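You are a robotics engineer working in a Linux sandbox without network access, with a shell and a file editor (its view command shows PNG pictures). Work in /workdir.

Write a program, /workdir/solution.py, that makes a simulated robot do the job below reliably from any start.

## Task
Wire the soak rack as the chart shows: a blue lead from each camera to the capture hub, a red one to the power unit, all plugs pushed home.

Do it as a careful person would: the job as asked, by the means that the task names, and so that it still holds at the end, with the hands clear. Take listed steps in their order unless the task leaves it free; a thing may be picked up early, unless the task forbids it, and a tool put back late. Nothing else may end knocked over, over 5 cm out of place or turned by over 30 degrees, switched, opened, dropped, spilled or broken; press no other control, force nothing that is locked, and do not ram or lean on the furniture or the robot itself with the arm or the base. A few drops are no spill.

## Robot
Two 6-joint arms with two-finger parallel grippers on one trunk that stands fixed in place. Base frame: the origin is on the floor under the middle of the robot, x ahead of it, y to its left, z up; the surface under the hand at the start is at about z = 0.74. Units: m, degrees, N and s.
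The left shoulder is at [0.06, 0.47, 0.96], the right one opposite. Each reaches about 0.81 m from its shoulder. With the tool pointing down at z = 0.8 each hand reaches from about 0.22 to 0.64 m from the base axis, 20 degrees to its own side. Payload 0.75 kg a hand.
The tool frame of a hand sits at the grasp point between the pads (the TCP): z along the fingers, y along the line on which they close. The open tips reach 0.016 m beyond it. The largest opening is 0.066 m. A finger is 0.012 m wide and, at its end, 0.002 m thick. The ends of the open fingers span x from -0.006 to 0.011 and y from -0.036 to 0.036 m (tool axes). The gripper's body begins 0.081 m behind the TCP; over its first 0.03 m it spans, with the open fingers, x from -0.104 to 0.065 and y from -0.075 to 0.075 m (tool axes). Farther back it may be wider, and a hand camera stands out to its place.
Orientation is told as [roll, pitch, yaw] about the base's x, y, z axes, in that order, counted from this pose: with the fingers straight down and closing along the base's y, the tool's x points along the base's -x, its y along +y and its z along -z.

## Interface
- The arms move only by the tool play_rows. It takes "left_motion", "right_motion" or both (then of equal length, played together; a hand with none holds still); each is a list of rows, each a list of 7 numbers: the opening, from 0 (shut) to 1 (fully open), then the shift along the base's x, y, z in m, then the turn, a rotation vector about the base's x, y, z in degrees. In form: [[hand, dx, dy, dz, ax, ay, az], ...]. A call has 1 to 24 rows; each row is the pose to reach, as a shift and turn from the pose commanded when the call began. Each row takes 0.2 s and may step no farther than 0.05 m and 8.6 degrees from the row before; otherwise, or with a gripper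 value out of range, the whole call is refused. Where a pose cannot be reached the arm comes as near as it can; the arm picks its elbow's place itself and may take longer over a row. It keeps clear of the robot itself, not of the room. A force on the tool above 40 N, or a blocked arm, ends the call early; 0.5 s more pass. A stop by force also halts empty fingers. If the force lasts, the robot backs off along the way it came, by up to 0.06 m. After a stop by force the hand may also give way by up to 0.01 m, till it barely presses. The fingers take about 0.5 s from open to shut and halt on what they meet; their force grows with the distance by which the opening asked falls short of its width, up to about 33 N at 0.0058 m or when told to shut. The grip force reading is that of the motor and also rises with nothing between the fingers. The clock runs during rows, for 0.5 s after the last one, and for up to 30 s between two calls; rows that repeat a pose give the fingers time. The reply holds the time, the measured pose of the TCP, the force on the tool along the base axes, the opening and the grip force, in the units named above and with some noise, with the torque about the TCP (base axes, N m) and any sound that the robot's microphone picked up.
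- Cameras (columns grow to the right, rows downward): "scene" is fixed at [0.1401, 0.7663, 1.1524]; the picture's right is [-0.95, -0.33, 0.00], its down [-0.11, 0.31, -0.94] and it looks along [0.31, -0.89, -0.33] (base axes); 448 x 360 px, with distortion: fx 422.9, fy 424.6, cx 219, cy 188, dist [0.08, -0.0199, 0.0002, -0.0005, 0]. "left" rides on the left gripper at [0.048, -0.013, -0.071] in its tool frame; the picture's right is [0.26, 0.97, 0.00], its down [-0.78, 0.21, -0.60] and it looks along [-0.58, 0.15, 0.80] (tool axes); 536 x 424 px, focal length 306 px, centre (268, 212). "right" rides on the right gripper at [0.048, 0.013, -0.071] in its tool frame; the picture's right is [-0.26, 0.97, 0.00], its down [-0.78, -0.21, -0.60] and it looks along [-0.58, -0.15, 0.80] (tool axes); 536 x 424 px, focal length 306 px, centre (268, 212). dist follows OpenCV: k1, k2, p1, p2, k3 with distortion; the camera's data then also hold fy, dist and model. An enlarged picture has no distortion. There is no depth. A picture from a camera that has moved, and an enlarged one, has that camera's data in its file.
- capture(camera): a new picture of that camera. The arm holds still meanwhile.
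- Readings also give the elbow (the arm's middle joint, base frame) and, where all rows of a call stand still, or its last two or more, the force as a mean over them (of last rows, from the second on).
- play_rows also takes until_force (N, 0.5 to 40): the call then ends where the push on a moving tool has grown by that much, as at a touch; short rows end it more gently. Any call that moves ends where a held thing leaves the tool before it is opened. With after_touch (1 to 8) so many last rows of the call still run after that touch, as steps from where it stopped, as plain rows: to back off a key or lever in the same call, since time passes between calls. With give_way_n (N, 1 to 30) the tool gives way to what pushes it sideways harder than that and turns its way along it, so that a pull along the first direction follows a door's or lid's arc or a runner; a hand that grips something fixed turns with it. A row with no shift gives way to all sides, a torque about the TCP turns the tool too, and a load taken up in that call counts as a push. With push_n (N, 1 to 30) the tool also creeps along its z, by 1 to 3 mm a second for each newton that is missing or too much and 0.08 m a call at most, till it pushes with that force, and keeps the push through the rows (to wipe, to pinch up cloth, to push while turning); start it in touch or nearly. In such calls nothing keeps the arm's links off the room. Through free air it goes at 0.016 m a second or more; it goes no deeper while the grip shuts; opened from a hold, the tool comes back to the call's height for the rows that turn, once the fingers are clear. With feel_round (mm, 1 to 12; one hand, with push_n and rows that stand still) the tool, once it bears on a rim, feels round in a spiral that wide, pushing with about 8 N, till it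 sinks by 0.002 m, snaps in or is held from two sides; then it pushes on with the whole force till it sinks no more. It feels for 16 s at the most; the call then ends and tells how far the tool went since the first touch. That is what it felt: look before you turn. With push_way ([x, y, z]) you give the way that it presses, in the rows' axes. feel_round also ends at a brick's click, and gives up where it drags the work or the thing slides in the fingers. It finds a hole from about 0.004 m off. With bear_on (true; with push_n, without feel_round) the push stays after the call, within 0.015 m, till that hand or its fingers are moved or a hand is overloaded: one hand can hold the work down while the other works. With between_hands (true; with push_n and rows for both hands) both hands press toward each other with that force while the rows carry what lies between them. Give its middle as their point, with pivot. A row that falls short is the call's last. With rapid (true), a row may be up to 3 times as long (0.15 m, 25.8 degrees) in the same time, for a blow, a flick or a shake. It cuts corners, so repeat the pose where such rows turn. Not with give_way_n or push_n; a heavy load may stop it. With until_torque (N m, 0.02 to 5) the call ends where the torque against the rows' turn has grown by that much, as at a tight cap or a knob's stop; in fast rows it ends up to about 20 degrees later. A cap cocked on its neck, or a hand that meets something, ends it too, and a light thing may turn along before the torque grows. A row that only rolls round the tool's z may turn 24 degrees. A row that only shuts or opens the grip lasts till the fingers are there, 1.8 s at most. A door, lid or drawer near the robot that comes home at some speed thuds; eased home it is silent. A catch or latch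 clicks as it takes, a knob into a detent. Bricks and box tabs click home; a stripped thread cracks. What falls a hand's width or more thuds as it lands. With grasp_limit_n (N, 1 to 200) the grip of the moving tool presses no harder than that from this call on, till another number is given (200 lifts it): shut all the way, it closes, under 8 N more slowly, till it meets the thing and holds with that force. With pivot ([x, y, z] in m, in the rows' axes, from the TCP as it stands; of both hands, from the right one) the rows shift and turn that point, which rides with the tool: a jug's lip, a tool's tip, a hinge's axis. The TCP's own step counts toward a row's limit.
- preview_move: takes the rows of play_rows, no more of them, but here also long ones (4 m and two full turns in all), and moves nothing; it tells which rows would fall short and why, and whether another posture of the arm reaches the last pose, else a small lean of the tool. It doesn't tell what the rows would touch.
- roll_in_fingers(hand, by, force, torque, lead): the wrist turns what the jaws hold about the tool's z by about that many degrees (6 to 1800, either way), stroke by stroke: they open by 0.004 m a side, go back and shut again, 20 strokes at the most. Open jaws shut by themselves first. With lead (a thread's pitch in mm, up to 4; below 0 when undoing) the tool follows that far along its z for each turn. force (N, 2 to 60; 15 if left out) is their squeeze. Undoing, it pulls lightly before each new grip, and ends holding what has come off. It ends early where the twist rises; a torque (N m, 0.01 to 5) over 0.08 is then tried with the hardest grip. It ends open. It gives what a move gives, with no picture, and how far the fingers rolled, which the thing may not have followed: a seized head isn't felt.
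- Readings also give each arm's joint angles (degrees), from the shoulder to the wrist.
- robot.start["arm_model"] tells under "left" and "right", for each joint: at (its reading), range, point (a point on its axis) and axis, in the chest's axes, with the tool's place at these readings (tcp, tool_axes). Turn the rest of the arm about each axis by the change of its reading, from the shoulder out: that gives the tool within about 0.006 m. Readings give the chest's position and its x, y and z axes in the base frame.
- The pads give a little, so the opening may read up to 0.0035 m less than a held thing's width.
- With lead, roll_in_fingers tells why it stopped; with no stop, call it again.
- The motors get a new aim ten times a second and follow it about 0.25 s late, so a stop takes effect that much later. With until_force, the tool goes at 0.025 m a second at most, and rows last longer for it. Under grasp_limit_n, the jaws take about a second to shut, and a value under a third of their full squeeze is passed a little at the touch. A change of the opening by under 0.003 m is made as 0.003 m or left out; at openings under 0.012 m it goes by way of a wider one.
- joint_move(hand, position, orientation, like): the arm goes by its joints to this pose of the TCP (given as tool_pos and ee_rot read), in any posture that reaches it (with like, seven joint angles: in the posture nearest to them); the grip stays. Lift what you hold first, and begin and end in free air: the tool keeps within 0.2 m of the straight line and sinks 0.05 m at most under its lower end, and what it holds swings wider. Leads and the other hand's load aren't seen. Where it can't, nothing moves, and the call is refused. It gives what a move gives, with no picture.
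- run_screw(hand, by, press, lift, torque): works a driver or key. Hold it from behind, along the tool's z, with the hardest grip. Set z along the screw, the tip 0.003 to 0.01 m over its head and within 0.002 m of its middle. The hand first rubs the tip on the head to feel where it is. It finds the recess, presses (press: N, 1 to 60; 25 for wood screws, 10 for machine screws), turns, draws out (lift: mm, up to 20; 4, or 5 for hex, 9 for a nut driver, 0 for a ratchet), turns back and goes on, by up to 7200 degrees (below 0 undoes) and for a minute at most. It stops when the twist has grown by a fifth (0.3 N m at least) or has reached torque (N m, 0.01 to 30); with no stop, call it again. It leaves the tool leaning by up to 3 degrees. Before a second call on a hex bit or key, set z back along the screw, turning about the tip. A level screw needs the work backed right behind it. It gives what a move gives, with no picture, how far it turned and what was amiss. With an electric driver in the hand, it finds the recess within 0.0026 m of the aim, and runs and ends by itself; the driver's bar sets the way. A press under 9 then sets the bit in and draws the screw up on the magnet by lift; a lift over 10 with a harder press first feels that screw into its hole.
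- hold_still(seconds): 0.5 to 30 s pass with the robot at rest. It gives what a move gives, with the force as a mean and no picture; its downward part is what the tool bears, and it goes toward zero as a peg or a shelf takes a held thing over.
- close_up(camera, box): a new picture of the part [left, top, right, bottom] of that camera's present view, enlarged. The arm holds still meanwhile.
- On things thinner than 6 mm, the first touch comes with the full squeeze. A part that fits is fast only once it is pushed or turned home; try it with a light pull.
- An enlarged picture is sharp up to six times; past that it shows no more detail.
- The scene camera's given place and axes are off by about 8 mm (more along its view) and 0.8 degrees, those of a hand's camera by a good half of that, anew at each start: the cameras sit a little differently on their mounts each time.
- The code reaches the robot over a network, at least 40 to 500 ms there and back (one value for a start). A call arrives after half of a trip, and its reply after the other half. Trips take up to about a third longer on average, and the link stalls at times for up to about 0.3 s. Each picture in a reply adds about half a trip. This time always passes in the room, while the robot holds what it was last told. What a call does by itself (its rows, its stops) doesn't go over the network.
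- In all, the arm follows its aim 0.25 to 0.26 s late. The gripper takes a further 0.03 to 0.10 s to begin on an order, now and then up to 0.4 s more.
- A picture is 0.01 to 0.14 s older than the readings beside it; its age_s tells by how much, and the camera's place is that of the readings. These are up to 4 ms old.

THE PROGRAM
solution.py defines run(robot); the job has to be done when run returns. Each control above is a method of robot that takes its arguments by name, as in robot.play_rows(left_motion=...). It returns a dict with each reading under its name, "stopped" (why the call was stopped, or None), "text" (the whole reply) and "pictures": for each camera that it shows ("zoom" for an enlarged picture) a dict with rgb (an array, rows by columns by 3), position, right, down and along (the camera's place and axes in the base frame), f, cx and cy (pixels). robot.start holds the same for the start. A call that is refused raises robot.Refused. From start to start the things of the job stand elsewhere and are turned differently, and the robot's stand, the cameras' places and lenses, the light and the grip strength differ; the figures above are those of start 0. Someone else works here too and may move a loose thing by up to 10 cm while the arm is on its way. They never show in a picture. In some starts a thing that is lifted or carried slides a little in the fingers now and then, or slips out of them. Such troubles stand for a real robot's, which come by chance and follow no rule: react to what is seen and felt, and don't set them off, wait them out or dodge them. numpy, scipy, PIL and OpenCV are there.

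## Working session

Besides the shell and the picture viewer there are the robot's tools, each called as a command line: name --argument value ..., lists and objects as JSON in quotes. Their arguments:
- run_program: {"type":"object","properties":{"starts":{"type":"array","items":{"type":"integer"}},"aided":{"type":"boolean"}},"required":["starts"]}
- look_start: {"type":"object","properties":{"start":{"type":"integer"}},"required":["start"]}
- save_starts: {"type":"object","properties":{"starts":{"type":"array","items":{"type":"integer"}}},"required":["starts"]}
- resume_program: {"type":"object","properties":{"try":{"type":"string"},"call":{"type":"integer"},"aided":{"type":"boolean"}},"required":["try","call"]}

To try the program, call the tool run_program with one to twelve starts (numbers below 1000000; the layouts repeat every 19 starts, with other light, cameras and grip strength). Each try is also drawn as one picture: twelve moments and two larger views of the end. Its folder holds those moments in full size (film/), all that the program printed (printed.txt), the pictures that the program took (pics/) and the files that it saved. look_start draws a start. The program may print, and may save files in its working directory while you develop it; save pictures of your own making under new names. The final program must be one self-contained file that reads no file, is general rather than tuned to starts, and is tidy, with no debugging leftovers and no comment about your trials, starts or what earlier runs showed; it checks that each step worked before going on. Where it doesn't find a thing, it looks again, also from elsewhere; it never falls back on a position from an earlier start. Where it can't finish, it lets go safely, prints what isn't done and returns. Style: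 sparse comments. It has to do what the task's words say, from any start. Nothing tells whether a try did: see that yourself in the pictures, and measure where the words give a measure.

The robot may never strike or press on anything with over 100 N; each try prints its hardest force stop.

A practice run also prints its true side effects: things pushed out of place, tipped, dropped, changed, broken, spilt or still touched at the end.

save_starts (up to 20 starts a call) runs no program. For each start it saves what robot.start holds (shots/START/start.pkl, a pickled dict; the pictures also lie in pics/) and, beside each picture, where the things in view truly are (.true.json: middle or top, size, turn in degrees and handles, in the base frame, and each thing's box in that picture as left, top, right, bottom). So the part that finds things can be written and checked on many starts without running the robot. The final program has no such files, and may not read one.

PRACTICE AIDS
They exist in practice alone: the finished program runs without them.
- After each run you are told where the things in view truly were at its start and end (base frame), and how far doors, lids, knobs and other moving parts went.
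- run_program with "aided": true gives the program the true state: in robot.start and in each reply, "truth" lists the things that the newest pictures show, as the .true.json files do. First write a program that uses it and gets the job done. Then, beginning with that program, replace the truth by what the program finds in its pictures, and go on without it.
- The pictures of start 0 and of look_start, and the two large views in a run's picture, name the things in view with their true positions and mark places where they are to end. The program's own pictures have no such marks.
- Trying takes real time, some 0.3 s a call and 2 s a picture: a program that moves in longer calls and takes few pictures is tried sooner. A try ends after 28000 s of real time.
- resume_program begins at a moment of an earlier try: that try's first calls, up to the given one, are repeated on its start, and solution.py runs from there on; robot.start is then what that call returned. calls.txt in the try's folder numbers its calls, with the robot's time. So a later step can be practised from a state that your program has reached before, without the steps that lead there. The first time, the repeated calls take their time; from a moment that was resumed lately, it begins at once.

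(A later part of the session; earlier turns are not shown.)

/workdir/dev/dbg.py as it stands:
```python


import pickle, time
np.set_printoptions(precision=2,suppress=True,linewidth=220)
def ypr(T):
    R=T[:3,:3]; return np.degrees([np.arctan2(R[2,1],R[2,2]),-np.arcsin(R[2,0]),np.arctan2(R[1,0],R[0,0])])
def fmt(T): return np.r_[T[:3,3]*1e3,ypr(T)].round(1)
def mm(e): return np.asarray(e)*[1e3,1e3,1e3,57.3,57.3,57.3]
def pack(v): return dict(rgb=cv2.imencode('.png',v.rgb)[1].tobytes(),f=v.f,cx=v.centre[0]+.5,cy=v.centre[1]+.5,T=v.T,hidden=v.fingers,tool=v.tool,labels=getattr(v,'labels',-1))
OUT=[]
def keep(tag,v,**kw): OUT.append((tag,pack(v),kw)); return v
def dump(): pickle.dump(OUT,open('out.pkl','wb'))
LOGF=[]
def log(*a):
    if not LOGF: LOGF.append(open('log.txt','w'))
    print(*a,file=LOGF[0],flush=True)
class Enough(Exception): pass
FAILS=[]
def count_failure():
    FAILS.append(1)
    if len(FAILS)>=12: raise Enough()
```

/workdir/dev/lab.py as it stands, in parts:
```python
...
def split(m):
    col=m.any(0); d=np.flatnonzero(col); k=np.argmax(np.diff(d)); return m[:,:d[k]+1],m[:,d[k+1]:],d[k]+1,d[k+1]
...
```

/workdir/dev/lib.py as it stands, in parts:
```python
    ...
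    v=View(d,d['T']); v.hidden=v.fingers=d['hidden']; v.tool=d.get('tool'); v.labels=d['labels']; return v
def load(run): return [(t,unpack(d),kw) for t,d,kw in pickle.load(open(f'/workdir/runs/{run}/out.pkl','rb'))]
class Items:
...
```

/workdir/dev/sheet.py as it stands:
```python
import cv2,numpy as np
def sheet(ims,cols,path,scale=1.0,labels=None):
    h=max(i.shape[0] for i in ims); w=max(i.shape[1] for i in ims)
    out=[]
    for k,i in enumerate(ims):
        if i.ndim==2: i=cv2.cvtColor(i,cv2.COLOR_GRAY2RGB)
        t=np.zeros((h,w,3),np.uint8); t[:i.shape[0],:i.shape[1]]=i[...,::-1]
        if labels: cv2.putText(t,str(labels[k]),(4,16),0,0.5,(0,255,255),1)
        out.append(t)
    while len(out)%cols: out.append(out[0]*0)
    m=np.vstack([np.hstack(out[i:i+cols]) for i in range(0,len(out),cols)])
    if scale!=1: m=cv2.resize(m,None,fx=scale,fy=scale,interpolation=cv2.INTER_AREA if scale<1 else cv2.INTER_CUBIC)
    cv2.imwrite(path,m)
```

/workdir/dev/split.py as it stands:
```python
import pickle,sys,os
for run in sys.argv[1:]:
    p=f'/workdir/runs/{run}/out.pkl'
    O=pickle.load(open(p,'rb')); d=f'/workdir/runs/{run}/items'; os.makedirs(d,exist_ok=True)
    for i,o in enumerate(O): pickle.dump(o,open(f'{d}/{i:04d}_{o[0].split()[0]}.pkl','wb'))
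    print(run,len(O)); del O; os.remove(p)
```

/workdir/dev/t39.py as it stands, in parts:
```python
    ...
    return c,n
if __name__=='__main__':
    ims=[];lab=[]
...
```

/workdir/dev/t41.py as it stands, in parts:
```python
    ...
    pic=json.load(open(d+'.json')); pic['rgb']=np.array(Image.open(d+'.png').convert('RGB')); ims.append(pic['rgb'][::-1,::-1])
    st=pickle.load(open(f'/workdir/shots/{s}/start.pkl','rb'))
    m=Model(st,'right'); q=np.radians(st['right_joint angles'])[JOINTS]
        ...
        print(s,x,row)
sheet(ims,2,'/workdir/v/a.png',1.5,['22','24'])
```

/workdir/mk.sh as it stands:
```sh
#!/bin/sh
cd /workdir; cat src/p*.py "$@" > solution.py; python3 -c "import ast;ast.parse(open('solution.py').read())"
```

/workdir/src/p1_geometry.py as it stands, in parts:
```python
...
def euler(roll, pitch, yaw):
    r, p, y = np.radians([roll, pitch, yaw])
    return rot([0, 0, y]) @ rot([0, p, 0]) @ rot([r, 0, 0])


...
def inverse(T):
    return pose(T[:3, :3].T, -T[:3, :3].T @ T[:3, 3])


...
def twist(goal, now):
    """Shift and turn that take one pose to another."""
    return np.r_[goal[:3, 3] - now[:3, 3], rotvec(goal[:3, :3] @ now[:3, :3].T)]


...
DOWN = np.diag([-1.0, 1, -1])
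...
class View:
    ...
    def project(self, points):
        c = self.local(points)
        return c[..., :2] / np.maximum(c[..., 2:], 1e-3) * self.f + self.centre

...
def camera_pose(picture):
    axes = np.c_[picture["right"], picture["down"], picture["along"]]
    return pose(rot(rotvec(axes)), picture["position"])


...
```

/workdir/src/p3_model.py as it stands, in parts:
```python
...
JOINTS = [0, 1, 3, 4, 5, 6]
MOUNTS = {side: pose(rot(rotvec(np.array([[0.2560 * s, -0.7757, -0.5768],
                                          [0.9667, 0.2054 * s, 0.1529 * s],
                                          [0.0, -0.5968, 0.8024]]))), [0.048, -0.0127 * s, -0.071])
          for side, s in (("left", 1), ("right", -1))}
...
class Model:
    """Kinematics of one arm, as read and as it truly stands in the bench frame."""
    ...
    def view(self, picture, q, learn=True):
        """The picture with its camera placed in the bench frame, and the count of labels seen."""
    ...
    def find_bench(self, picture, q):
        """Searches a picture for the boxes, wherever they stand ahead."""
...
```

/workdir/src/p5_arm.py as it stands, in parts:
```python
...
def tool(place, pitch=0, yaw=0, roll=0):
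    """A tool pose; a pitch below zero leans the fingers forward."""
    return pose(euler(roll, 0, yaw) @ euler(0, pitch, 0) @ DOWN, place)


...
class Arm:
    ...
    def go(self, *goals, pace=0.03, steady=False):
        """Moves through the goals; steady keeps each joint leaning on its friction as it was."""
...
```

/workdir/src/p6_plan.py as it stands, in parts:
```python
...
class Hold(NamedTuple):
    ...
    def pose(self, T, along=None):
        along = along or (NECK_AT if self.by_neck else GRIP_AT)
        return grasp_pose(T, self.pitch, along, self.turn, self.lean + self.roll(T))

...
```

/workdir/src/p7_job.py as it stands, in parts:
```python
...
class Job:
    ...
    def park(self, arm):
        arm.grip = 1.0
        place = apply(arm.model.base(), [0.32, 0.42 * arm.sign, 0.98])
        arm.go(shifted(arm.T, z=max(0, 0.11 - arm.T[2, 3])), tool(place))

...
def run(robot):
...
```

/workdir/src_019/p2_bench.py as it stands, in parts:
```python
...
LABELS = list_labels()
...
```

```bash
cd /workdir/dev; python3 split.py 024_start{22,23,24,32,26,27,29,30,31,34}; cd ../runs; head -8 024_start24/log.txt | cut -c1-200; grep -n -A28 -m1 "== blue plug for camera C" 024_start24/log.txt | cut -c1-220; grep -E "held|lined|plan|FAIL" 024_start24/log.txt | cut -c1-220 | head -70
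```

```text
024_start22 247
024_start23 262
024_start24 167
024_start32 287
024_start26 211
024_start27 217
024_start29 198
024_start30 283
024_start31 215
024_start34 192
      anchor left [ 0.26  1.03  0.83 -0.22 -0.04  0.02] None
      anchor right [ 0.42  1.03  0.74 -0.46 -0.12  0.36] None
chart {'red': (np.float32(0.9573668), ('1', '3', '4', '2')), 'blue': (np.float32(0.9324943), ('3', '1', '2', '4')), 'camera': (np.float32(0.91713685), ('A', 'B', 'C', 'D'))}
found {'blue': array([1.  , 1.  , 1.  , 1.  , 1.  , 1.  , 1.  , 1.  , 0.66, 0.56]), 'red': array([1., 1., 1., 1., 1., 1., 1., 1.])}
== tidy blue plug [-134.8  356.2    4.7    0.6    0.3  -19.3] [-170.  373.    5.    0.   -0.    0.] t 158.2 pic 13
  close [-134.9  356.5    3.8    0.2    1.   -19.3] 0.97 True
  room 21.0 31.0 0
  hold left -20 0 0 False
157:== blue plug for camera C [-166.   136.6    4.4   -0.8    0.1   23.9] t 872.3 pic 80
158-  close [-159.5  133.1    4.3    0.9   -0.   -34.1] 0.99 True
159-  room 21.0 17.4 0
160-  plan None
161-  relay left -20 0 0 False [-156.  105.    5.    0.   -0.    0.]
162-  grip -14 30 21.0
163-  hover [-0.2  0.   0.8 -0.9  0.6 -0. ] 1.0
164-  at [ 0.6   0.41  0.17  0.18 -0.03  0.01] 0.0
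165-  closed 0.015
166-== blue plug for camera C [-156.  105.    5.    0.   -0.    0.] t 938.8 pic 83
167-  close [-153.5   98.     4.1    0.4    0.6  -19.3] 0.96 True
168-  room 9.5 25.2 0
169-  plan ('right', np.float64(-21.441824615572997))
170-  grip -14 30 9.5
171-  hover [-0.3  0.6  1.1 -0.6  0.3 -0.2] 1.0
172-  at [-0.82 -0.24  0.16 -0.04  0.05 -0.02] 0.0
173-  closed 0.0147
174-  held [-6.8  1.2  3.6  0.  -0.7  0.1] 1.0 labels 7 play [ 0.   -0.    0.01  0.01  0.02 -0.  ] tip in plug [-6.6  -1.21 -6.37]
175-  FAILED it sits badly in the fingers
176-== blue plug for camera C [-111.  -45.    5.    0.   -0.    0.] t 1004.9 pic 87
177-  close [-117.5  -52.4    4.2    1.     3.   -51.5] 1.0 True
178-  room 21.0 17.0 0
179-  plan ('right', np.float64(-18.969072296555122))
180-  grip -14 30 21.0
181-  hover [ 0.2  0.5  0.7 -0.8  2.5  0.1] 0.89
182-  at [ 0.42  0.73  0.03  0.05  0.04 -0.04] 0.0
183-  closed 0.015
184-  held [-7.3  0.9  4.3  0.4 -1.7 -0.6] 0.92 labels 7 play [-0.01 -0.01  0.01  0.01  0.03  0.01] tip in plug [-6.71 -1.   -7.51]
185-  FAILED it sits badly in the fingers
  plan ('left', np.float64(-19.95600558397706))
  held [ 1.5 -0.   0.1 -0.1 -0.2 -0. ] 1.0 labels 3 play [-0.01 -0.    0.   -0.01  0.    0.  ] tip in plug [-14.68  -0.    -2.87]
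  lined [26.3   0.04 -0.07 -0.06  0.11  0.14] 14
  plan None
  plan ('right', np.float64(-21.441824615572997))
  held [-6.8  1.2  3.6  0.  -0.7  0.1] 1.0 labels 7 play [ 0.   -0.    0.01  0.01  0.02 -0.  ] tip in plug [-6.6  -1.21 -6.37]
  FAILED it sits badly in the fingers
  plan ('right', np.float64(-18.969072296555122))
  held [-7.3  0.9  4.3  0.4 -1.7 -0.6] 0.92 labels 7 play [-0.01 -0.01  0.01  0.01  0.03  0.01] tip in plug [-6.71 -1.   -7.51]
  FAILED it sits badly in the fingers
  plan ('right', np.float64(-17.73553637334652))
  held [-6.6  0.8  3.   0.5 -2.2 -0.3] 0.94 labels 6 play [ 0.    0.   -0.01 -0.01 -0.   -0.  ] tip in plug [-8.02 -0.89 -7.95]
  lined [34.15 -0.65 -1.72 -0.55  1.97  0.43] 14
  held [-1.1  0.4  0.6  0.1  0.6 -0. ] 1.0 labels 8 play [ 0.   -0.01  0.02  0.02  0.01 -0.  ] tip in plug [-6.84 -1.26 -8.59]
  FAILED it sits badly in the fingers
  plan ('right', np.float64(-18.8026336860646))
  held [-7.   1.1  3.3  1.1 -1.7  0.2] 0.96 labels 7 play [ 0.    0.   -0.01 -0.01 -0.01 -0.01] tip in plug [-7.96 -1.24 -6.68]
  lined [33.32 -0.97 -3.3  -1.12  1.41 -0.25] 14
  held [-0.6  0.1  0.4  0.2  0.2 -0.3] 1.0 labels 8 play [ 0.01 -0.01 -0.    0.01  0.02 -0.  ] tip in plug [-7.34 -1.43 -7.08]
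  lined [28.17 -2.46 -2.34 -0.06 -0.35  0.21] 14
  held [-0.1 -0.   0.1 -0.1 -0.  -0.1] 1.0 labels 8 play [ 0.    0.    0.01  0.01 -0.02 -0.01] tip in plug [-7.26 -1.42 -7.13]
  lined [27.51 -1.71 -1.72 -0.02  0.21 -0.23] 14
  held [-0.  -0.   0.  -0.1 -0.2 -0. ] 1.0 labels 8 play [ 0.    0.    0.   -0.   -0.02 -0.02] tip in plug [-7.26 -1.39 -7.14]
  lined [27.01 -1.38 -1.64  0.14  0.09 -0.02] 14
  held [ -5.9   0.    9.5  -0.3 -33.8   0.1] 0.99 labels 8 play [-0.    0.   -0.   -0.01 -0.02 -0.02] tip in plug [-10.45  -1.34 -13.06]
  FAILED it sits badly in the fingers
  plan ('right', np.float64(-20.269818684285998))
  held [-7.6  1.   3.6  0.3 -1.7 -0.4] 0.99 labels 7 play [-0.01  0.    0.01  0.    0.01  0.  ] tip in plug [-6.32 -1.09 -7.  ]
  FAILED it sits badly in the fingers
  plan ('right', np.float64(-22.294950005698343))
  held [-7.4  1.2  3.9  0.  -0.9  0.4] 0.99 labels 7 play [-0.01  0.01 -0.01 -0.01 -0.01 -0.01] tip in plug [-6.85 -1.18 -5.54]
  FAILED it sits badly in the fingers
  plan ('right', np.float64(-18.76202052442729))
  held [-8.4  1.3  3.6  0.1 -1.3  0.6] 1.0 labels 7 play [-0.    0.01 -0.    0.   -0.02 -0.  ] tip in plug [-4.95 -1.24 -6.48]
  FAILED it sits badly in the fingers
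  plan ('right', np.float64(-21.461742711486668))
  held [-7.5  1.   4.5  0.5 -1.2 -0.2] 0.99 labels 6 play [-0.    0.   -0.   -0.   -0.01 -0.01] tip in plug [-6.95 -1.1  -6.41]
  FAILED it sits badly in the fingers
  plan ('right', np.float64(-21.056540301406415))
  held [-8.   1.1  4.   0.1 -1.   0. ] 1.0 labels 7 play [-0.   -0.    0.    0.    0.02 -0.  ] tip in plug [-6.19 -1.1  -6.29]
  FAILED it sits badly in the fingers
  plan ('right', np.float64(-20.1344803824516))
  held [-8.1  1.   4.   0.2 -0.9 -0.2] 1.0 labels 6 play [-0.    0.01 -0.01 -0.01 -0.01 -0.  ] tip in plug [-6.66 -1.05 -6.39]
  FAILED it sits badly in the fingers
  plan ('right', np.float64(-18.664145547633197))
  held [-7.7  1.1  3.3  0.1 -2.   0.2] 0.93 labels 6 play [-0.02  0.   -0.02 -0.02 -0.   -0.  ] tip in plug [-7.8  -1.04 -7.46]
  lined [34.72 -0.92 -2.24 -0.15  2.02 -0.27] 14
  held [-0.8  0.1  0.7 -0.  -0.7 -0.4] 1.0 labels 6 play [ 0.    0.01  0.   -0.01 -0.03 -0.02] tip in plug [-7.05 -1.2  -8.07]
  lined [28.17 -2.17 -1.77 -0.12  0.71  0.41] 14
  held [-0.2 -0.   0.3 -0.2 -0.6 -0.2] 1.0 labels 5 play [ 0.   -0.    0.01 -0.    0.01 -0.01] tip in plug [-6.9  -1.17 -8.26]
  FAILED it sits badly in the fingers
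  plan None
  plan ('left', np.float64(-13.569442938087013))
  held [ 1.2  0.2  0.1 -0.3 -0.8  0.5] 0.96 labels 3 play [-0.   -0.01 -0.01 -0.02 -0.   -0.01] tip in plug [-15.56  -0.05  -4.26]
  lined [24.31  0.55  0.41  0.22  0.49 -0.41] 14
  plan ('left', np.float64(-20.651270115171027))
  held [ 0.9  0.2 -0.1 -0.2 -0.8  0.2] 0.99 labels 3 play [-0.01 -0.    0.   -0.    0.02  0.01] tip in plug [-16.27  -0.08  -2.55]
  lined [25.6  -1.83  0.59  0.06  0.62 -0.31] 14
  plan None
  plan ('right', np.float64(-14.574832770005747))
  held [-7.   0.8  3.6  0.5 -1.4 -0.7] 0.97 labels 6 play [-0.   -0.01 -0.01  0.    0.04  0.04] tip in plug [-7.68 -0.92 -7.89]
  lined [33.35 -1.26 -2.83 -0.51  1.46  0.68] 11
  FAILED the right arm stopped in row 2 (right hand): the force on the tool passed its limit at 40 N (the readings are from after the stop); the commanded pose is now the measured one
```

```bash
cd /workdir/dev; cat t42.py; head -60 ../runs/024_start24/calls.txt | cut -c1-150; ls ../runs/024_start24/pics | head -50; cat ../runs/024_start24/pics/$(ls ../runs/024_start24/pics | grep json | sed -n 10p); ls ../shots
```

```text
from lib import *
import json,os
from PIL import Image
for d in sorted(glob.glob('/workdir/runs/02[1]_*')+glob.glob('/workdir/runs/019_*')):
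    s=int(d.split('start')[1])
    st=pickle.load(open(f'/workdir/shots/{s%19}/start.pkl','rb'))
    out=[]
    for side in ('left','right'):
        F=[f for f in sorted(glob.glob(f'{d}/pics/*_{side}.json')) if '000_' not in f]
        if not F: continue
        f=F[0]; pic=json.load(open(f)); 
        if not os.path.exists(f[:-4]+'png'): continue
        pic['rgb']=np.array(Image.open(f[:-4]+'png').convert('RGB'))
        m=Model(st,side); q=np.radians(st[side+'_joint angles'])[JOINTS]
        res={}
        for x,y in itertools.product((0.54,),np.arange(-4,5)*0.05):
            m.bench=pose(None,[-x,-y,-0.74]); v=m.view(pic,q,learn=False); res[x,y]=(v.labels,v.T[:3,3])
        n,p=max(res.values(),key=lambda r:r[0]); wrong=max([k for k,t in res.values() if norm(t-p)>0.02]+[0])
        out.append((side,n,wrong))
    print(d[-12:],out,flush=True)
1 4.2 s play_rows
2 5.5 s joint_move
3 9.4 s play_rows
4 10.6 s joint_move
5 14.5 s play_rows
6 15.0 s capture
7 18.5 s capture
8 22.6 s play_rows
9 23.2 s capture
10 27.2 s play_rows
11 27.8 s capture
12 32.6 s play_rows
13 33.1 s capture
14 37.9 s play_rows
15 38.5 s capture
16 43.5 s play_rows
17 47.4 s play_rows
18 47.9 s capture
19 53.4 s play_rows
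20 54.0 s capture
21 56.9 s capture
22 61.0 s play_rows
23 61.6 s capture
24 66.3 s play_rows
25 66.8 s capture
26 72.0 s play_rows
27 72.6 s capture
28 77.8 s play_rows
29 78.3 s capture
30 83.0 s play_rows
31 83.5 s capture
32 86.8 s play_rows
33 87.4 s capture
34 91.2 s play_rows
35 91.8 s capture
36 96.3 s play_rows
37 101.4 s play_rows
38 102.0 s capture
39 105.1 s play_rows
40 105.6 s capture
41 110.1 s play_rows
42 110.7 s capture
43 114.1 s play_rows
44 114.7 s capture
45 117.8 s play_rows
46 118.3 s capture
47 121.7 s play_rows
48 122.2 s capture
49 125.6 s play_rows
50 126.2 s capture
51 129.6 s play_rows
52 130.2 s capture
53 136.0 s play_rows
54 139.1 s play_rows
55 139.6 s capture
56 142.8 s play_rows
57 143.4 s capture
58 146.6 s play_rows
59 147.2 s capture
60 150.5 s play_rows
000_left.json
000_left.png
000_right.json
000_right.png
000_scene.json
000_scene.png
008_left.json
008_left.png
009_left.json
009_left.png
012_left.json
012_left.png
015_left.json
015_left.png
018_left.json
018_left.png
021_left.json
021_left.png
025_right.json
025_right.png
028_right.json
028_right.png
029_right.json
029_right.png
032_right.json
032_right.png
035_right.json
035_right.png
038_right.json
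038_right.png
041_right.json
041_right.png
044_right.json
044_right.png
046_right.json
046_right.png
049_right.json
049_right.png
054_left.json
054_left.png
056_left.json
056_left.png
059_left.json
059_left.png
061_left.json
061_left.png
064_left.json
064_left.png
066_left.json
066_left.png
{"position": [0.3404, -0.1382, 1.0035], "right": [0.2577, 0.9661, 0.0194], "down": [0.7669, -0.2169, 0.604], "along": [0.5877, -0.1407, -0.7967], "f": 306.5, "cx": 268.0, "cy": 212.0, "age_s": 0.045}0
1
10
11
12
13
14
15
16
17
18
2
22
23
24
3
32
4
5
6
7
8
9
```

```bash
cd /workdir/dev; cat > t44.py <<'E'
from lib import *
import json,os
from PIL import Image
def replay(run,side,n=14,verbose=True):
    s=int(run.split('start')[1]); d=f'/workdir/runs/{run}'
    st=pickle.load(open(f'/workdir/shots/{s}/start.pkl','rb'))
    F=[f for f in sorted(glob.glob(f'{d}/pics/*_{side}.json')) if '000_' not in f]
    m=Model(st,side); q=np.radians(st[side+'_joint angles'])[JOINTS]; ok=False; V=[]
    for f in F[:n]:
        if not os.path.exists(f[:-4]+'png'): break
        pic=json.load(open(f)); pic['rgb']=np.array(Image.open(f[:-4]+'png').convert('RGB'))
        if not ok:
            ok=m.find_bench(pic,q); 
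            if verbose: print(f[-14:],'bench',ok,m.bench[:3,3])
            continue
        v=m.view(pic,q); V.append(v)
        if verbose: print(f[-14:],v.labels,len(m.sightings),'j',np.degrees(m.unknowns[:6]).round(1),'mount',m.unknowns[6:9]*1e3,np.degrees(m.unknowns[9:12]).round(1),'sd',np.sqrt(np.diag(m.spread))[6:9]*1e3,'b',m.unknowns[12:15]*1e3)
    return m,V
if __name__=='__main__':
    m,V=replay(sys.argv[1],sys.argv[2],int(sys.argv[3]))
    ims=[]
    for v in V[:12]:
        im=v.rgb.copy()
        for l in LABELS:
            x,y=v.project(l[1]); cv2.circle(im,(int(x),int(y)),2,(255,255,0),-1)
        ims.append(im[::-1,::-1])
    sheet(ims,4,'/workdir/v/a.png',.72,[str(v.labels) for v in V])
E
python3 t44.py 024_start24 right 22; python3 t44.py 024_start24 left 10;python3 t44.py 024_start24 right 22 >/dev/null
```

```text
025_right.json bench False [0. 0. 0.]
028_right.json bench True [-0.54  0.1  -0.74]
029_right.json 8 1 j [-0.1 -0.2 -0.1  0.8  0.4  1.6] mount [ 0.09  0.29 -1.68] [0. 0. 0.] sd [4.96 4.96 4.66] b [-6.07 16.47  6.75]
032_right.json 16 2 j [-0.1 -0.   0.2  1.4 -0.1  1.6] mount [12.65  9.08 -6.06] [ 0.2 -0.1 -0. ] sd [2.09 2.82 4.34] b [5.62 4.64 4.89]
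035_right.json 9 3 j [-0.2  0.   0.1  1.3  0.   1.4] mount [13.38  8.09 -9.17] [ 0.1 -0.3 -0. ] sd [1.87 1.62 2.4 ] b [5.52 6.77 2.29]
038_right.json 16 4 j [-0.2  0.  -0.2  1.4  0.5  1.2] mount [ 13.48   8.48 -10.54] [ 0.  -0.4 -0. ] sd [1.4  1.42 1.76] b [6.11 5.9  1.17]
041_right.json 7 5 j [-0.2  0.  -0.3  1.4  0.5  1.4] mount [ 14.37   9.17 -11.03] [ 0.1 -0.4 -0. ] sd [1.04 1.02 1.7 ] b [7.4  5.81 0.98]
044_right.json 30 6 j [-0.2  0.1 -0.3  1.4  0.6  1.2] mount [ 14.4    9.4  -11.26] [ 0.1 -0.4 -0. ] sd [0.95 0.94 1.47] b [7.53 5.72 0.69]
046_right.json 30 7 j [-0.2  0.1 -0.4  1.4  0.6  1.2] mount [ 14.37   9.3  -11.34] [ 0.1 -0.4 -0. ] sd [0.91 0.9  1.43] b [7.42 5.72 0.53]
049_right.json 28 8 j [-0.2  0.1 -0.4  1.4  0.6  1.2] mount [ 14.42   9.31 -11.41] [ 0.1 -0.4 -0. ] sd [0.88 0.88 1.41] b [7.51 5.75 0.34]
075_right.json 1 9 j [-0.2  0.1 -0.3  1.5  0.6  1.2] mount [ 14.35   9.27 -11.65] [ 0.1 -0.4 -0. ] sd [0.85 0.88 1.3 ] b [8.02 5.84 0.54]
077_right.json 0 9 j [-0.2  0.1 -0.3  1.5  0.6  1.2] mount [ 14.35   9.27 -11.65] [ 0.1 -0.4 -0. ] sd [0.85 0.88 1.3 ] b [8.02 5.84 0.54]
080_right.json 10 10 j [-0.2  0.1 -0.3  1.5  0.6  1.2] mount [ 14.38   9.24 -11.64] [ 0.1 -0.4 -0. ] sd [0.73 0.85 1.2 ] b [8.06 5.91 0.46]
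082_right.json 17 11 j [-0.2  0.1 -0.2  1.5  0.6  1.2] mount [ 14.43   9.23 -11.65] [ 0.1 -0.4 -0. ] sd [0.63 0.83 1.09] b [8.17 5.98 0.65]
085_right.json 13 12 j [-0.2  0.1 -0.2  1.5  0.6  1.3] mount [ 14.43   9.26 -11.72] [ 0.1 -0.4 -0. ] sd [0.59 0.83 0.99] b [8.35 6.08 0.99]
087_right.json 9 13 j [-0.2  0.1 -0.2  1.5  0.6  1.3] mount [ 14.43   9.28 -11.77] [ 0.1 -0.5 -0. ] sd [0.58 0.83 0.97] b [8.44 6.09 0.88]
022_right.json 15 14 j [-0.2  0.  -0.2  1.5  0.6  1.3] mount [ 14.41   9.3  -11.9 ] [ 0.1 -0.4 -0. ] sd [0.57 0.82 0.92] b [8.52 6.18 1.23]
025_right.json 10 15 j [-0.2  0.1 -0.2  1.5  0.6  1.3] mount [ 14.34   9.25 -11.94] [ 0.1 -0.5 -0. ] sd [0.51 0.76 0.9 ] b [8.48 6.23 1.28]
040_right.json 6 16 j [-0.2  0.  -0.2  1.5  0.6  1.3] mount [ 14.29   9.28 -11.99] [ 0.1 -0.5 -0. ] sd [0.5  0.75 0.88] b [8.51 6.25 1.18]
054_right.json 9 17 j [-0.2 -0.  -0.2  1.5  0.6  1.3] mount [ 14.28   9.29 -12.02] [ 0.1 -0.4 -0. ] sd [0.49 0.75 0.87] b [8.53 6.25 1.17]
062_right.json 1 18 j [-0.2 -0.  -0.2  1.5  0.6  1.3] mount [ 14.28   9.29 -12.01] [ 0.1 -0.4 -0. ] sd [0.49 0.74 0.87] b [8.52 6.24 1.17]
064_right.json 0 18 j [-0.2 -0.  -0.2  1.5  0.6  1.3] mount [ 14.28   9.29 -12.01] [ 0.1 -0.4 -0. ] sd [0.49 0.74 0.87] b [8.52 6.24 1.17]
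/008_left.json bench True [-0.54  0.1  -0.74]
/009_left.json 10 1 j [-0.3  0.2  0.1 -0.   0.6  0.9] mount [-0.18  0.21  0.39] [-0.  0. -0.] sd [4.96 4.96 4.66] b [11.34 13.26 -1.57]
/012_left.json 20 2 j [-0.4  0.1  0.2 -0.1  0.8  0.7] mount [-3.33  3.58  1.97] [ 0.1  0.  -0. ] sd [2.92 3.31 4.35] b [ 9.47  8.99 -0.31]
/015_left.json 13 3 j [-0.2  0.1 -0.1 -0.4  1.3  1.3] mount [-2.54  5.18  4.29] [ 0.2  0.2 -0.1] sd [2.26 1.46 2.54] b [ 9.77  7.44 -0.63]
/018_left.json 14 4 j [-0.1  0.  -0.1 -0.4  1.3  1.5] mount [-1.57  5.09  5.45] [ 0.2  0.2 -0.1] sd [1.7  1.32 1.76] b [10.35  6.8   0.64]
/021_left.json 10 5 j [-0.1  0.  -0.1 -0.5  1.3  1.4] mount [-1.81  4.79  5.3 ] [ 0.2  0.2 -0.1] sd [0.98 0.94 1.69] b [10.11  7.21  0.27]
/054_left.json 26 6 j [-0.1 -0.  -0.1 -0.4  1.3  1.5] mount [-1.98  4.96  5.2 ] [ 0.2  0.3 -0.1] sd [0.86 0.86 1.56] b [10.27  7.21  0.06]
/056_left.json 28 7 j [-0.1 -0.  -0.1 -0.4  1.3  1.5] mount [-2.03  5.    5.2 ] [ 0.2  0.3 -0.1] sd [0.83 0.83 1.53] b [10.3   7.18 -0.02]
/059_left.json 2 8 j [-0.1 -0.  -0.1 -0.4  1.3  1.5] mount [-2.03  5.01  5.2 ] [ 0.2  0.3 -0.1] sd [0.81 0.82 1.5 ] b [10.34  7.19  0.08]
/061_left.json 0 8 j [-0.1 -0.  -0.1 -0.4  1.3  1.5] mount [-2.03  5.01  5.2 ] [ 0.2  0.3 -0.1] sd [0.81 0.82 1.5 ] b [10.34  7.19  0.08]
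```

View /workdir/v/a.png

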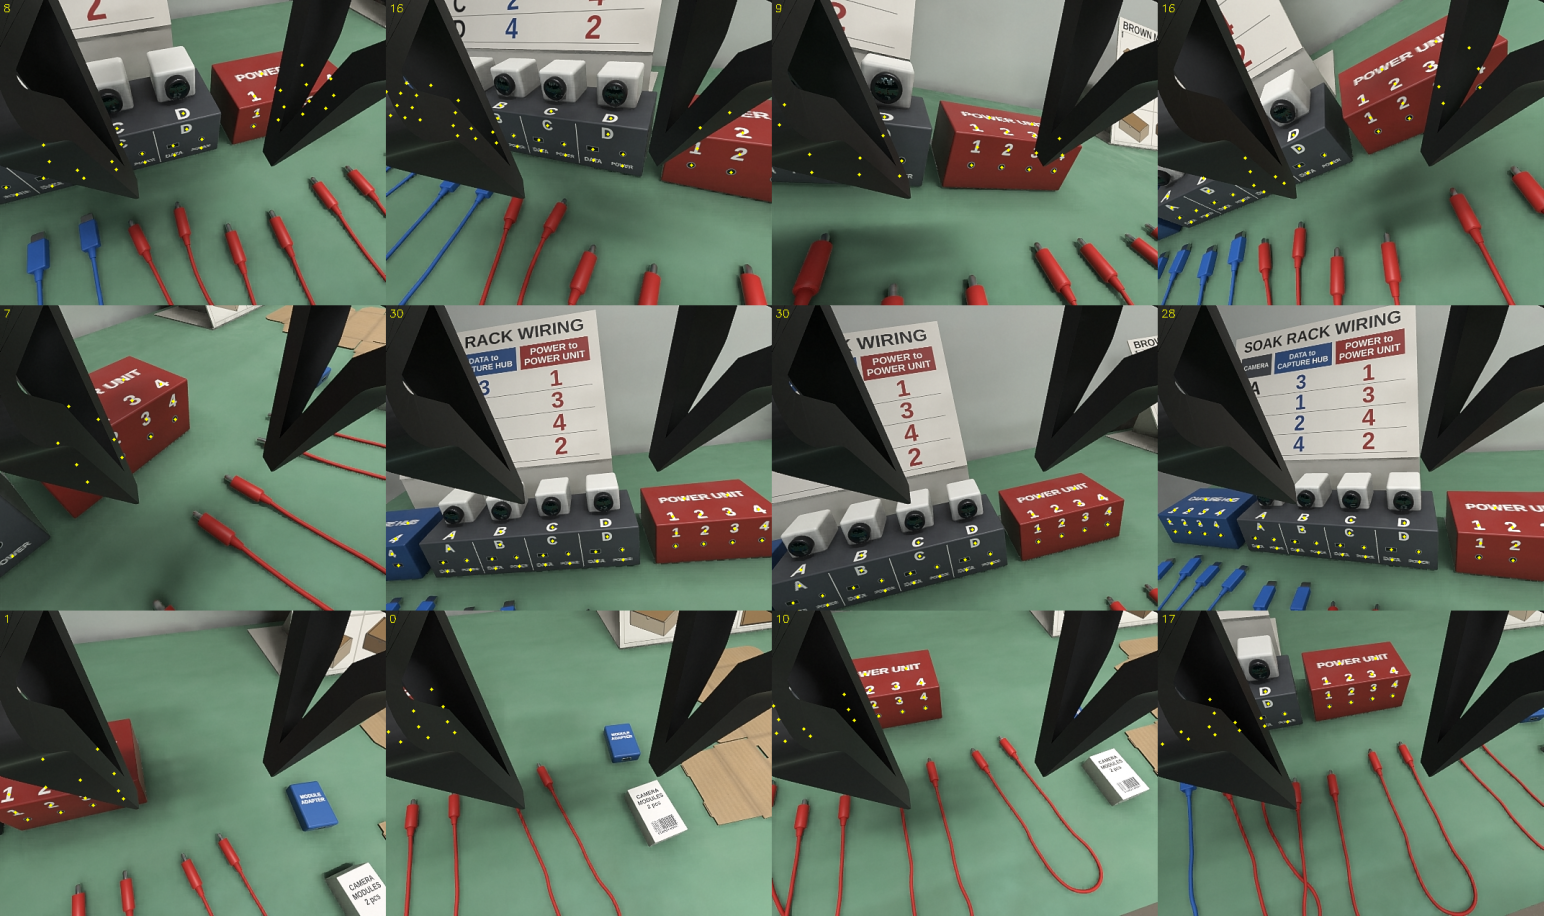

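```bash
cd /workdir/dev; python3 - <<'E'
from lib import *
import os
for s in sorted(map(int,os.listdir('/workdir/shots'))):
    st=pickle.load(open(f'/workdir/shots/{s}/start.pkl','rb')); out=[]
    for side in ('left','right'):
        T=pose(euler(*st[side+'_ee_rot'])@DOWN,st[side+'_tool_pos'])
        M=inverse(T)@camera_pose(st['pictures'][side])
        out+= [mm(twist(M,MOUNTS[side])).round(1),st['pictures'][side]['f']]
    print(s,*out)
E
```

```text
0 [-0.4  0.9  0.4  0.   0.  -0. ] 306.5 [ 0.5 -1.  -0.5 -0.   0.  -0. ] 306.5
1 [-0.9 -0.2  0.1  0.1  0.   0. ] 306.5 [ 0.7  0.3 -0.4  0.   0.  -0. ] 306.5
2 [ 0.7 -0.4  0.3 -0.1 -0.1  0. ] 306.5 [-0.4  0.7  0.  -0.1 -0.1  0. ] 306.5
3 [-0.2 -1.3  0.3 -0.1 -0.  -0.1] 306.5 [ 0.7  0.6 -0.4 -0.  -0.1  0. ] 306.5
4 [ 0.7  0.6  0.2 -0.  -0.   0. ] 306.5 [-1.2 -0.4 -0.5  0.   0.   0.1] 306.5
5 [ 0.1 -1.   0.4 -0.  -0.  -0. ] 306.5 [ 0.7  0.8 -0.2 -0.1 -0.   0. ] 306.5
6 [ 1.  -0.6  0.2 -0.   0.1  0. ] 306.5 [-0.4  0.8 -0.4 -0.   0.1 -0. ] 306.5
7 [0.7 0.8 0.2 0.1 0.  0.1] 306.5 [-1.  -0.3 -0.2  0.1  0.   0.1] 306.5
8 [-0.5  1.4  0.4  0.   0.1  0. ] 306.5 [ 0.4 -1.1 -0.5 -0.   0.   0. ] 306.5
9 [ 1.1 -0.   0.3 -0.  -0.  -0. ] 306.5 [-0.7  0.4 -0.4  0.  -0.1  0. ] 306.5
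10 [-0.5  0.6  0.3 -0.  -0.   0. ] 306.5 [ 0.6 -0.6  0.   0.   0.  -0. ] 306.5
11 [-0.8 -0.2  0.3 -0.1  0.  -0. ] 306.5 [ 0.6  0.3 -0.3 -0.   0.  -0.1] 306.5
12 [-1.  -0.   0.3 -0.1 -0.1  0. ] 306.5 [ 0.9 -0.4 -0.2 -0.1 -0.1  0.1] 306.5
13 [ 0.3  0.7  0.1  0.1 -0.1 -0. ] 306.5 [ 0.2 -0.8 -0.4  0.1 -0.1  0. ] 306.5
14 [ 1.  -1.1  0.4 -0.1 -0.  -0. ] 306.5 [-0.4  1.2 -0.2 -0.   0.   0. ] 306.5
15 [ 0.6 -1.1  0.1  0.   0.   0. ] 306.5 [-0.3  0.8 -0.4  0.1  0.   0. ] 306.5
16 [ 0.8  0.   0.2 -0.  -0.   0.1] 306.5 [-0.7  0.4 -0.4 -0.   0.1  0.1] 306.5
17 [-0.4  0.9  0.2  0.1  0.2  0. ] 306.5 [ 0.2 -0.6 -0.   0.1  0.1  0. ] 306.5
18 [-0.2  0.8  0.1 -0.   0.   0.1] 306.5 [-0.4 -0.7 -0.  -0.   0.   0.1] 306.5
22 [-0.2 -0.7  0.1  0.1 -0.   0.1] 306.5 [ 0.   0.3 -0.1 -0.  -0.1  0.1] 306.5
23 [-1.   0.1  0.2 -0.  -0.   0. ] 306.5 [ 1.3 -0.3 -0.2 -0.1 -0.   0.1] 306.5
24 [ 1.1  0.   0.2  0.   0.  -0. ] 306.5 [-5.8 -1.1  6.6 -0.  -0.  -0. ] 306.5
32 [-1.  -0.5  0.2 -0.  -0.1  0.1] 306.5 [ 1.   0.4 -0.4 -0.1 -0.1  0. ] 306.5
```

```bash
cd /workdir; cat > dev/exp5.py <<'E'

def run(robot):
    job=Job(robot)
    def show(tag,r,side):
        T=pose(euler(*r[side+'_ee_rot'])@DOWN,r[side+'_tool_pos'])
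        M=inverse(T)@camera_pose(r['pictures'][side]); print(tag,side,mm(twist(M,MOUNTS[side])).round(1))
    for arm in job.arms:
        show('start',robot.start,arm.side)
        show('cap',robot.capture(camera=arm.side),arm.side)
        job.park(arm)
        show('park',robot.capture(camera=arm.side),arm.side)
        arm.go(tool([0.38,0.25*arm.sign,0.93],-20,30))
        show('go',robot.capture(camera=arm.side),arm.side)
        job.park(arm)
E
./mk.sh dev/dbg.py dev/exp5.py
```

```text
(no output)
```

run_program --starts '[24,8]' --aided true

```text
start 24: the program crashed; ended at 1 s after 1 calls; force stops 0; side effects: none; picture: runs/025_start24/film.png
truly, at the start (base frame, m): data lead middle [0.269, 0.266, 0.742]; data plug middle [0.385, 0.251, 0.745], turned -109.0 degrees; data plug middle [0.369, 0.206, 0.745], turned -109.0 degrees; data lead middle [0.372, 0.105, 0.743]; data plug middle [0.477, 0.154, 0.745], turned -75.0 degrees; data plug middle [0.489, 0.108, 0.745], turned -76.0 degrees; data lead middle [0.367, 0.044, 0.742]; data plug middle [0.481, 0.064, 0.745], turned -88.0 degrees; data plug middle [0.48, 0.017, 0.745], turned -94.0 degrees; data lead middle [0.352, -0.082, 0.742]; data plug middle [0.463, -0.045, 0.745], turned -84.0 degrees; data plug middle [0.468, -0.093, 0.745], turned -84.0 degrees; power lead middle [0.341, -0.189, 0.742]; power plug middle [0.449, -0.141, 0.746], turned -74.0 degrees; power plug middle [0.453, -0.186, 0.746], turned -91.0 degrees; power lead middle [0.301, -0.247, 0.743]
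truly, at the end (base frame, m): data lead middle [0.269, 0.266, 0.742]; data plug middle [0.385, 0.251, 0.745], turned -109.0 degrees; data plug middle [0.369, 0.206, 0.745], turned -109.0 degrees; data lead middle [0.372, 0.105, 0.743]; data plug middle [0.477, 0.154, 0.745], turned -75.0 degrees; data plug middle [0.489, 0.108, 0.745], turned -76.0 degrees; data lead middle [0.367, 0.044, 0.742]; data plug middle [0.481, 0.064, 0.745], turned -88.0 degrees; data plug middle [0.48, 0.017, 0.745], turned -94.0 degrees; data lead middle [0.352, -0.082, 0.742]; data plug middle [0.463, -0.045, 0.745], turned -84.0 degrees; data plug middle [0.468, -0.093, 0.745], turned -84.0 degrees; power lead middle [0.341, -0.189, 0.742]; power plug middle [0.449, -0.141, 0.746], turned -74.0 degrees; power plug middle [0.453, -0.186, 0.746], turned -91.0 degrees; power lead middle [0.301, -0.247, 0.743]
start left [ 1.1  0.   0.2  0.   0.  -0. ]
Traceback (most recent call last):
  File "solution.py", line 1810, in run
    show('cap',robot.capture(camera=arm.side),arm.side)
    ~~~~^^^^^^^^^^^^^^^^^^^^^^^^^^^^^^^^^^^^^^^^^^^^^^^
  File "solution.py", line 1806, in show
    T=pose(euler(*r[side+'_ee_rot'])@DOWN,r[side+'_tool_pos'])
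                  ~^^^^^^^^^^^^^^^^
KeyError: 'left_ee_rot'

start 8: the program crashed; ended at 0 s after 1 calls; force stops 0; side effects: none; picture: runs/025_start8/film.png
truly, at the start (base frame, m): data lead middle [0.338, 0.394, 0.742]; data plug middle [0.453, 0.372, 0.745], turned -113.0 degrees; data plug middle [0.434, 0.328, 0.745], turned -113.0 degrees; data lead middle [0.36, 0.221, 0.742]; data plug middle [0.469, 0.261, 0.745], turned -82.0 degrees; data plug middle [0.476, 0.213, 0.745], turned -82.0 degrees; data lead middle [0.355, 0.148, 0.742]; data plug middle [0.47, 0.167, 0.745], turned -93.0 degrees; data plug middle [0.468, 0.119, 0.745], turned -93.0 degrees; data lead middle [0.321, 0.075, 0.742]; data plug middle [0.437, 0.08, 0.745], turned -99.0 degrees; data plug middle [0.429, 0.033, 0.745], turned -99.0 degrees; power lead middle [0.353, -0.101, 0.742]; power plug middle [0.451, -0.038, 0.746], turned -73.0 degrees; power plug middle [0.468, -0.082, 0.746], turned -70.0 degrees; power lead middle [0.342, -0.121, 0.745]
truly, at the end (base frame, m): data lead middle [0.338, 0.394, 0.742]; data plug middle [0.453, 0.372, 0.745], turned -113.0 degrees; data plug middle [0.434, 0.328, 0.745], turned -113.0 degrees; data lead middle [0.36, 0.221, 0.742]; data plug middle [0.469, 0.261, 0.745], turned -82.0 degrees; data plug middle [0.476, 0.213, 0.745], turned -82.0 degrees; data lead middle [0.355, 0.148, 0.742]; data plug middle [0.47, 0.167, 0.745], turned -93.0 degrees; data plug middle [0.468, 0.119, 0.745], turned -93.0 degrees; data lead middle [0.321, 0.075, 0.742]; data plug middle [0.437, 0.08, 0.745], turned -99.0 degrees; data plug middle [0.429, 0.033, 0.745], turned -99.0 degrees; power lead middle [0.353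, -0.101, 0.742]; power plug middle [0.451, -0.038, 0.746], turned -73.0 degrees; power plug middle [0.468, -0.082, 0.746], turned -70.0 degrees; power lead middle [0.342, -0.121, 0.745]
start left [-0.5  1.4  0.4  0.   0.1  0. ]
Traceback (most recent call last):
  File "solution.py", line 1810, in run
    show('cap',robot.capture(camera=arm.side),arm.side)
    ~~~~^^^^^^^^^^^^^^^^^^^^^^^^^^^^^^^^^^^^^^^^^^^^^^^
  File "solution.py", line 1806, in show
    T=pose(euler(*r[side+'_ee_rot'])@DOWN,r[side+'_tool_pos'])
                  ~^^^^^^^^^^^^^^^^
KeyError: 'left_ee_rot'
```

save_starts --starts '[19,20,21,25,26,27,28,29,30,31,33,34,43,62,81,100,101,102,103,104]'

```text
shots/19: start.pkl, pics/000_scene.true.json, pics/000_right.true.json, pics/000_left.true.json
shots/20: start.pkl, pics/000_scene.true.json, pics/000_right.true.json, pics/000_left.true.json
shots/21: start.pkl, pics/000_scene.true.json, pics/000_right.true.json, pics/000_left.true.json
shots/25: start.pkl, pics/000_scene.true.json, pics/000_right.true.json, pics/000_left.true.json
shots/26: start.pkl, pics/000_scene.true.json, pics/000_right.true.json, pics/000_left.true.json
shots/27: start.pkl, pics/000_scene.true.json, pics/000_right.true.json, pics/000_left.true.json
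shots/28: start.pkl, pics/000_scene.true.json, pics/000_right.true.json, pics/000_left.true.json
shots/29: start.pkl, pics/000_scene.true.json, pics/000_right.true.json, pics/000_left.true.json
shots/30: start.pkl, pics/000_scene.true.json, pics/000_right.true.json, pics/000_left.true.json
shots/31: start.pkl, pics/000_scene.true.json, pics/000_right.true.json, pics/000_left.true.json
shots/33: start.pkl, pics/000_scene.true.json, pics/000_right.true.json, pics/000_left.true.json
shots/34: start.pkl, pics/000_scene.true.json, pics/000_right.true.json, pics/000_left.true.json
shots/43: start.pkl, pics/000_scene.true.json, pics/000_right.true.json, pics/000_left.true.json
shots/62: start.pkl, pics/000_scene.true.json, pics/000_right.true.json, pics/000_left.true.json
shots/81: start.pkl, pics/000_scene.true.json, pics/000_right.true.json, pics/000_left.true.json
shots/100: start.pkl, pics/000_scene.true.json, pics/000_right.true.json, pics/000_left.true.json
shots/101: start.pkl, pics/000_scene.true.json, pics/000_right.true.json, pics/000_left.true.json
shots/102: start.pkl, pics/000_scene.true.json, pics/000_right.true.json, pics/000_left.true.json
shots/103: start.pkl, pics/000_scene.true.json, pics/000_right.true.json, pics/000_left.true.json
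shots/104: start.pkl, pics/000_scene.true.json, pics/000_right.true.json, pics/000_left.true.json
```

```bash
cd /workdir; cat > dev/exp5.py <<'E'

def run(robot):
    job=Job(robot)
    def show(tag,side,start=False):
        r=robot.start if start else robot.hold_still(seconds=1)
        p=robot.start if start else robot.capture(camera=side)
        T=pose(euler(*r[side+'_ee_rot'])@DOWN,r[side+'_tool_pos'])
        M=inverse(T)@camera_pose(p['pictures'][side]); print(tag,side,mm(twist(M,MOUNTS[side])).round(1))
    for arm in job.arms:
        show('start',arm.side,True)
        show('cap',arm.side)
        job.park(arm)
        show('park',arm.side)
        arm.go(tool([0.38,0.25*arm.sign,0.93],-20,30))
        show('go',arm.side)
        job.park(arm)
E
./mk.sh dev/dbg.py dev/exp5.py; cd dev;  python3 - <<'E'
from lib import *
import os
for s in [19, 20, 21, 25, 26, 27, 28, 29, 30, 31, 33, 34, 43, 62, 81, 100, 101, 102, 103, 104]:
    st=pickle.load(open(f'/workdir/shots/{s}/start.pkl','rb')); out=[]
    for side in ('left','right'):
        T=pose(euler(*st[side+'_ee_rot'])@DOWN,st[side+'_tool_pos'])
        M=inverse(T)@camera_pose(st['pictures'][side])
        out+= [mm(twist(M,MOUNTS[side])).round(1),st['pictures'][side]['f']]
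    print(s,*out)
print(st.keys()); print(st['text'])
E
```

```text
19 [-0.2  0.6  0.1 -0.1  0.  -0.1] 306.5 [ 0.1 -0.7 -0.6 -0.   0.   0. ] 306.5
20 [ 0.1  1.1  0.2 -0.  -0.  -0. ] 306.5 [-0.1 -0.6 -0.   0.   0.  -0.1] 306.5
21 [-1.   0.2  0.5 -0.   0.   0. ] 306.5 [ 1.2 -0.3 -0.4 -0.   0.   0. ] 306.5
25 [-0.6 -0.9  0.1  0.1 -0.1  0. ] 306.5 [ 0.8  0.3 -0.1  0.1 -0.  -0. ] 306.5
26 [ 0.7  1.1  0.3  0.1  0.  -0.1] 306.5 [-0.6 -0.5 -0.2 -0.   0.  -0.1] 306.5
27 [0.1 1.  0.2 0.  0.  0. ] 306.5 [-0.1 -0.6 -0.4  0.1 -0.   0.1] 306.5
28 [ 1.4 -0.   0.2  0.   0.1  0.1] 306.5 [-0.6  0.2 -0.2 -0.   0.   0. ] 306.5
29 [-0.9 -0.7  0.3  0.  -0.  -0. ] 306.5 [ 0.8  0.3 -0.2  0.  -0.  -0. ] 306.5
30 [ 0.5  0.6  0.4 -0.1  0.  -0. ] 306.5 [-0.6 -0.2 -0.2 -0.  -0.1 -0. ] 306.5
31 [ 0.8 -0.3  0.4 -0.   0.  -0.1] 306.5 [-0.7  0.8 -0.3  0.1  0.1 -0. ] 306.5
33 [-0.6 -1.   0.3  0.1 -0.1 -0. ] 306.5 [ 0.7  0.7 -0.5  0.1 -0.  -0.1] 306.5
34 [0.1 0.9 0.4 0.1 0.1 0. ] 306.5 [-0.1 -0.5 -0.1  0.   0.1  0.1] 306.5
43 [-0.1  0.8  0.2  0.1 -0.   0.1] 306.5 [ 0.1 -0.6 -0.1  0.  -0.   0.1] 306.5
62 [ 0.4 -0.7  0.5 -0.  -0.   0. ] 306.5 [-0.8  0.5 -0.1  0.  -0.  -0. ] 306.5
81 [ 0.8  0.1  0.2  0.   0.  -0. ] 306.5 [-0.7  0.1 -0.1  0.1  0.   0. ] 306.5
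100 [-0.5  0.3  0.2  0.1 -0.1  0.1] 306.5 [ 0.5 -0.5  0.2 -0.   0.   0.1] 306.5
101 [ 0.5  0.4  0.6  0.  -0.   0.1] 306.5 [-0.3 -0.4 -0.3 -0.   0.   0.1] 306.5
102 [ 1.1  0.4  0.2  0.  -0.   0.1] 306.5 [-0.6 -0.5 -0.3  0.  -0.  -0. ] 306.5
103 [-0.2 -1.   0.  -0.1  0.   0. ] 306.5 [-1.9  0.4  2.6 -0.1 -0.   0. ] 306.5
104 [-1.2 -0.3  0.3 -0.  -0.   0.1] 306.5 [ 0.8  0.1  0.1 -0.  -0.   0.1] 306.5
dict_keys(['stopped', 'text', 'time', 'left_tool_pos', 'left_ee_rot', 'left_ft_force', 'left_torque', 'left_opening', 'left_grasp_force', 'left_joint angles', 'left_elbow', 'right_tool_pos', 'right_ee_rot', 'right_ft_force', 'right_torque', 'right_opening', 'right_grasp_force', 'right_joint angles', 'right_elbow', 'chest position', 'chest axes', 'pictures', 'arm_model'])
time: 0.0
left_tool_pos: [0.26, 0.1265, 1.0764]
left_ee_rot: [0.7, 0.4, -0.2]
left_ft_force: [0.2, -0.5, 1.1]
left_torque: [0.04, 0.02, -0.04]
left_opening: 0.066
left_grasp_force: 0.1
left_joint angles: [59.8, 8.2, 0.0, 76.5, 0.0, 96.1, 59.6]
left_elbow: [0.1111, 0.382, 1.248]
right_tool_pos: [0.3355, -0.108, 1.0413]
right_ee_rot: [-0.8, 0.6, 0.2]
right_ft_force: [0.1, 1.0, 0.3]
right_torque: [0.03, -0.02, 0.0]
right_opening: 0.066
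right_grasp_force: 0.0
right_joint angles: [52.7, 20.1, 0.0, 66.2, 0.0, 94.7, 52.5]
right_elbow: [0.1561, -0.343, 1.2208]
chest position: [0.0001, -0.0001, 0.96]
chest axes: [[1.0, 0.0, 0.0], [0.0, 1.0, 0.0], [0.0, 0.0, 1.0]]
```

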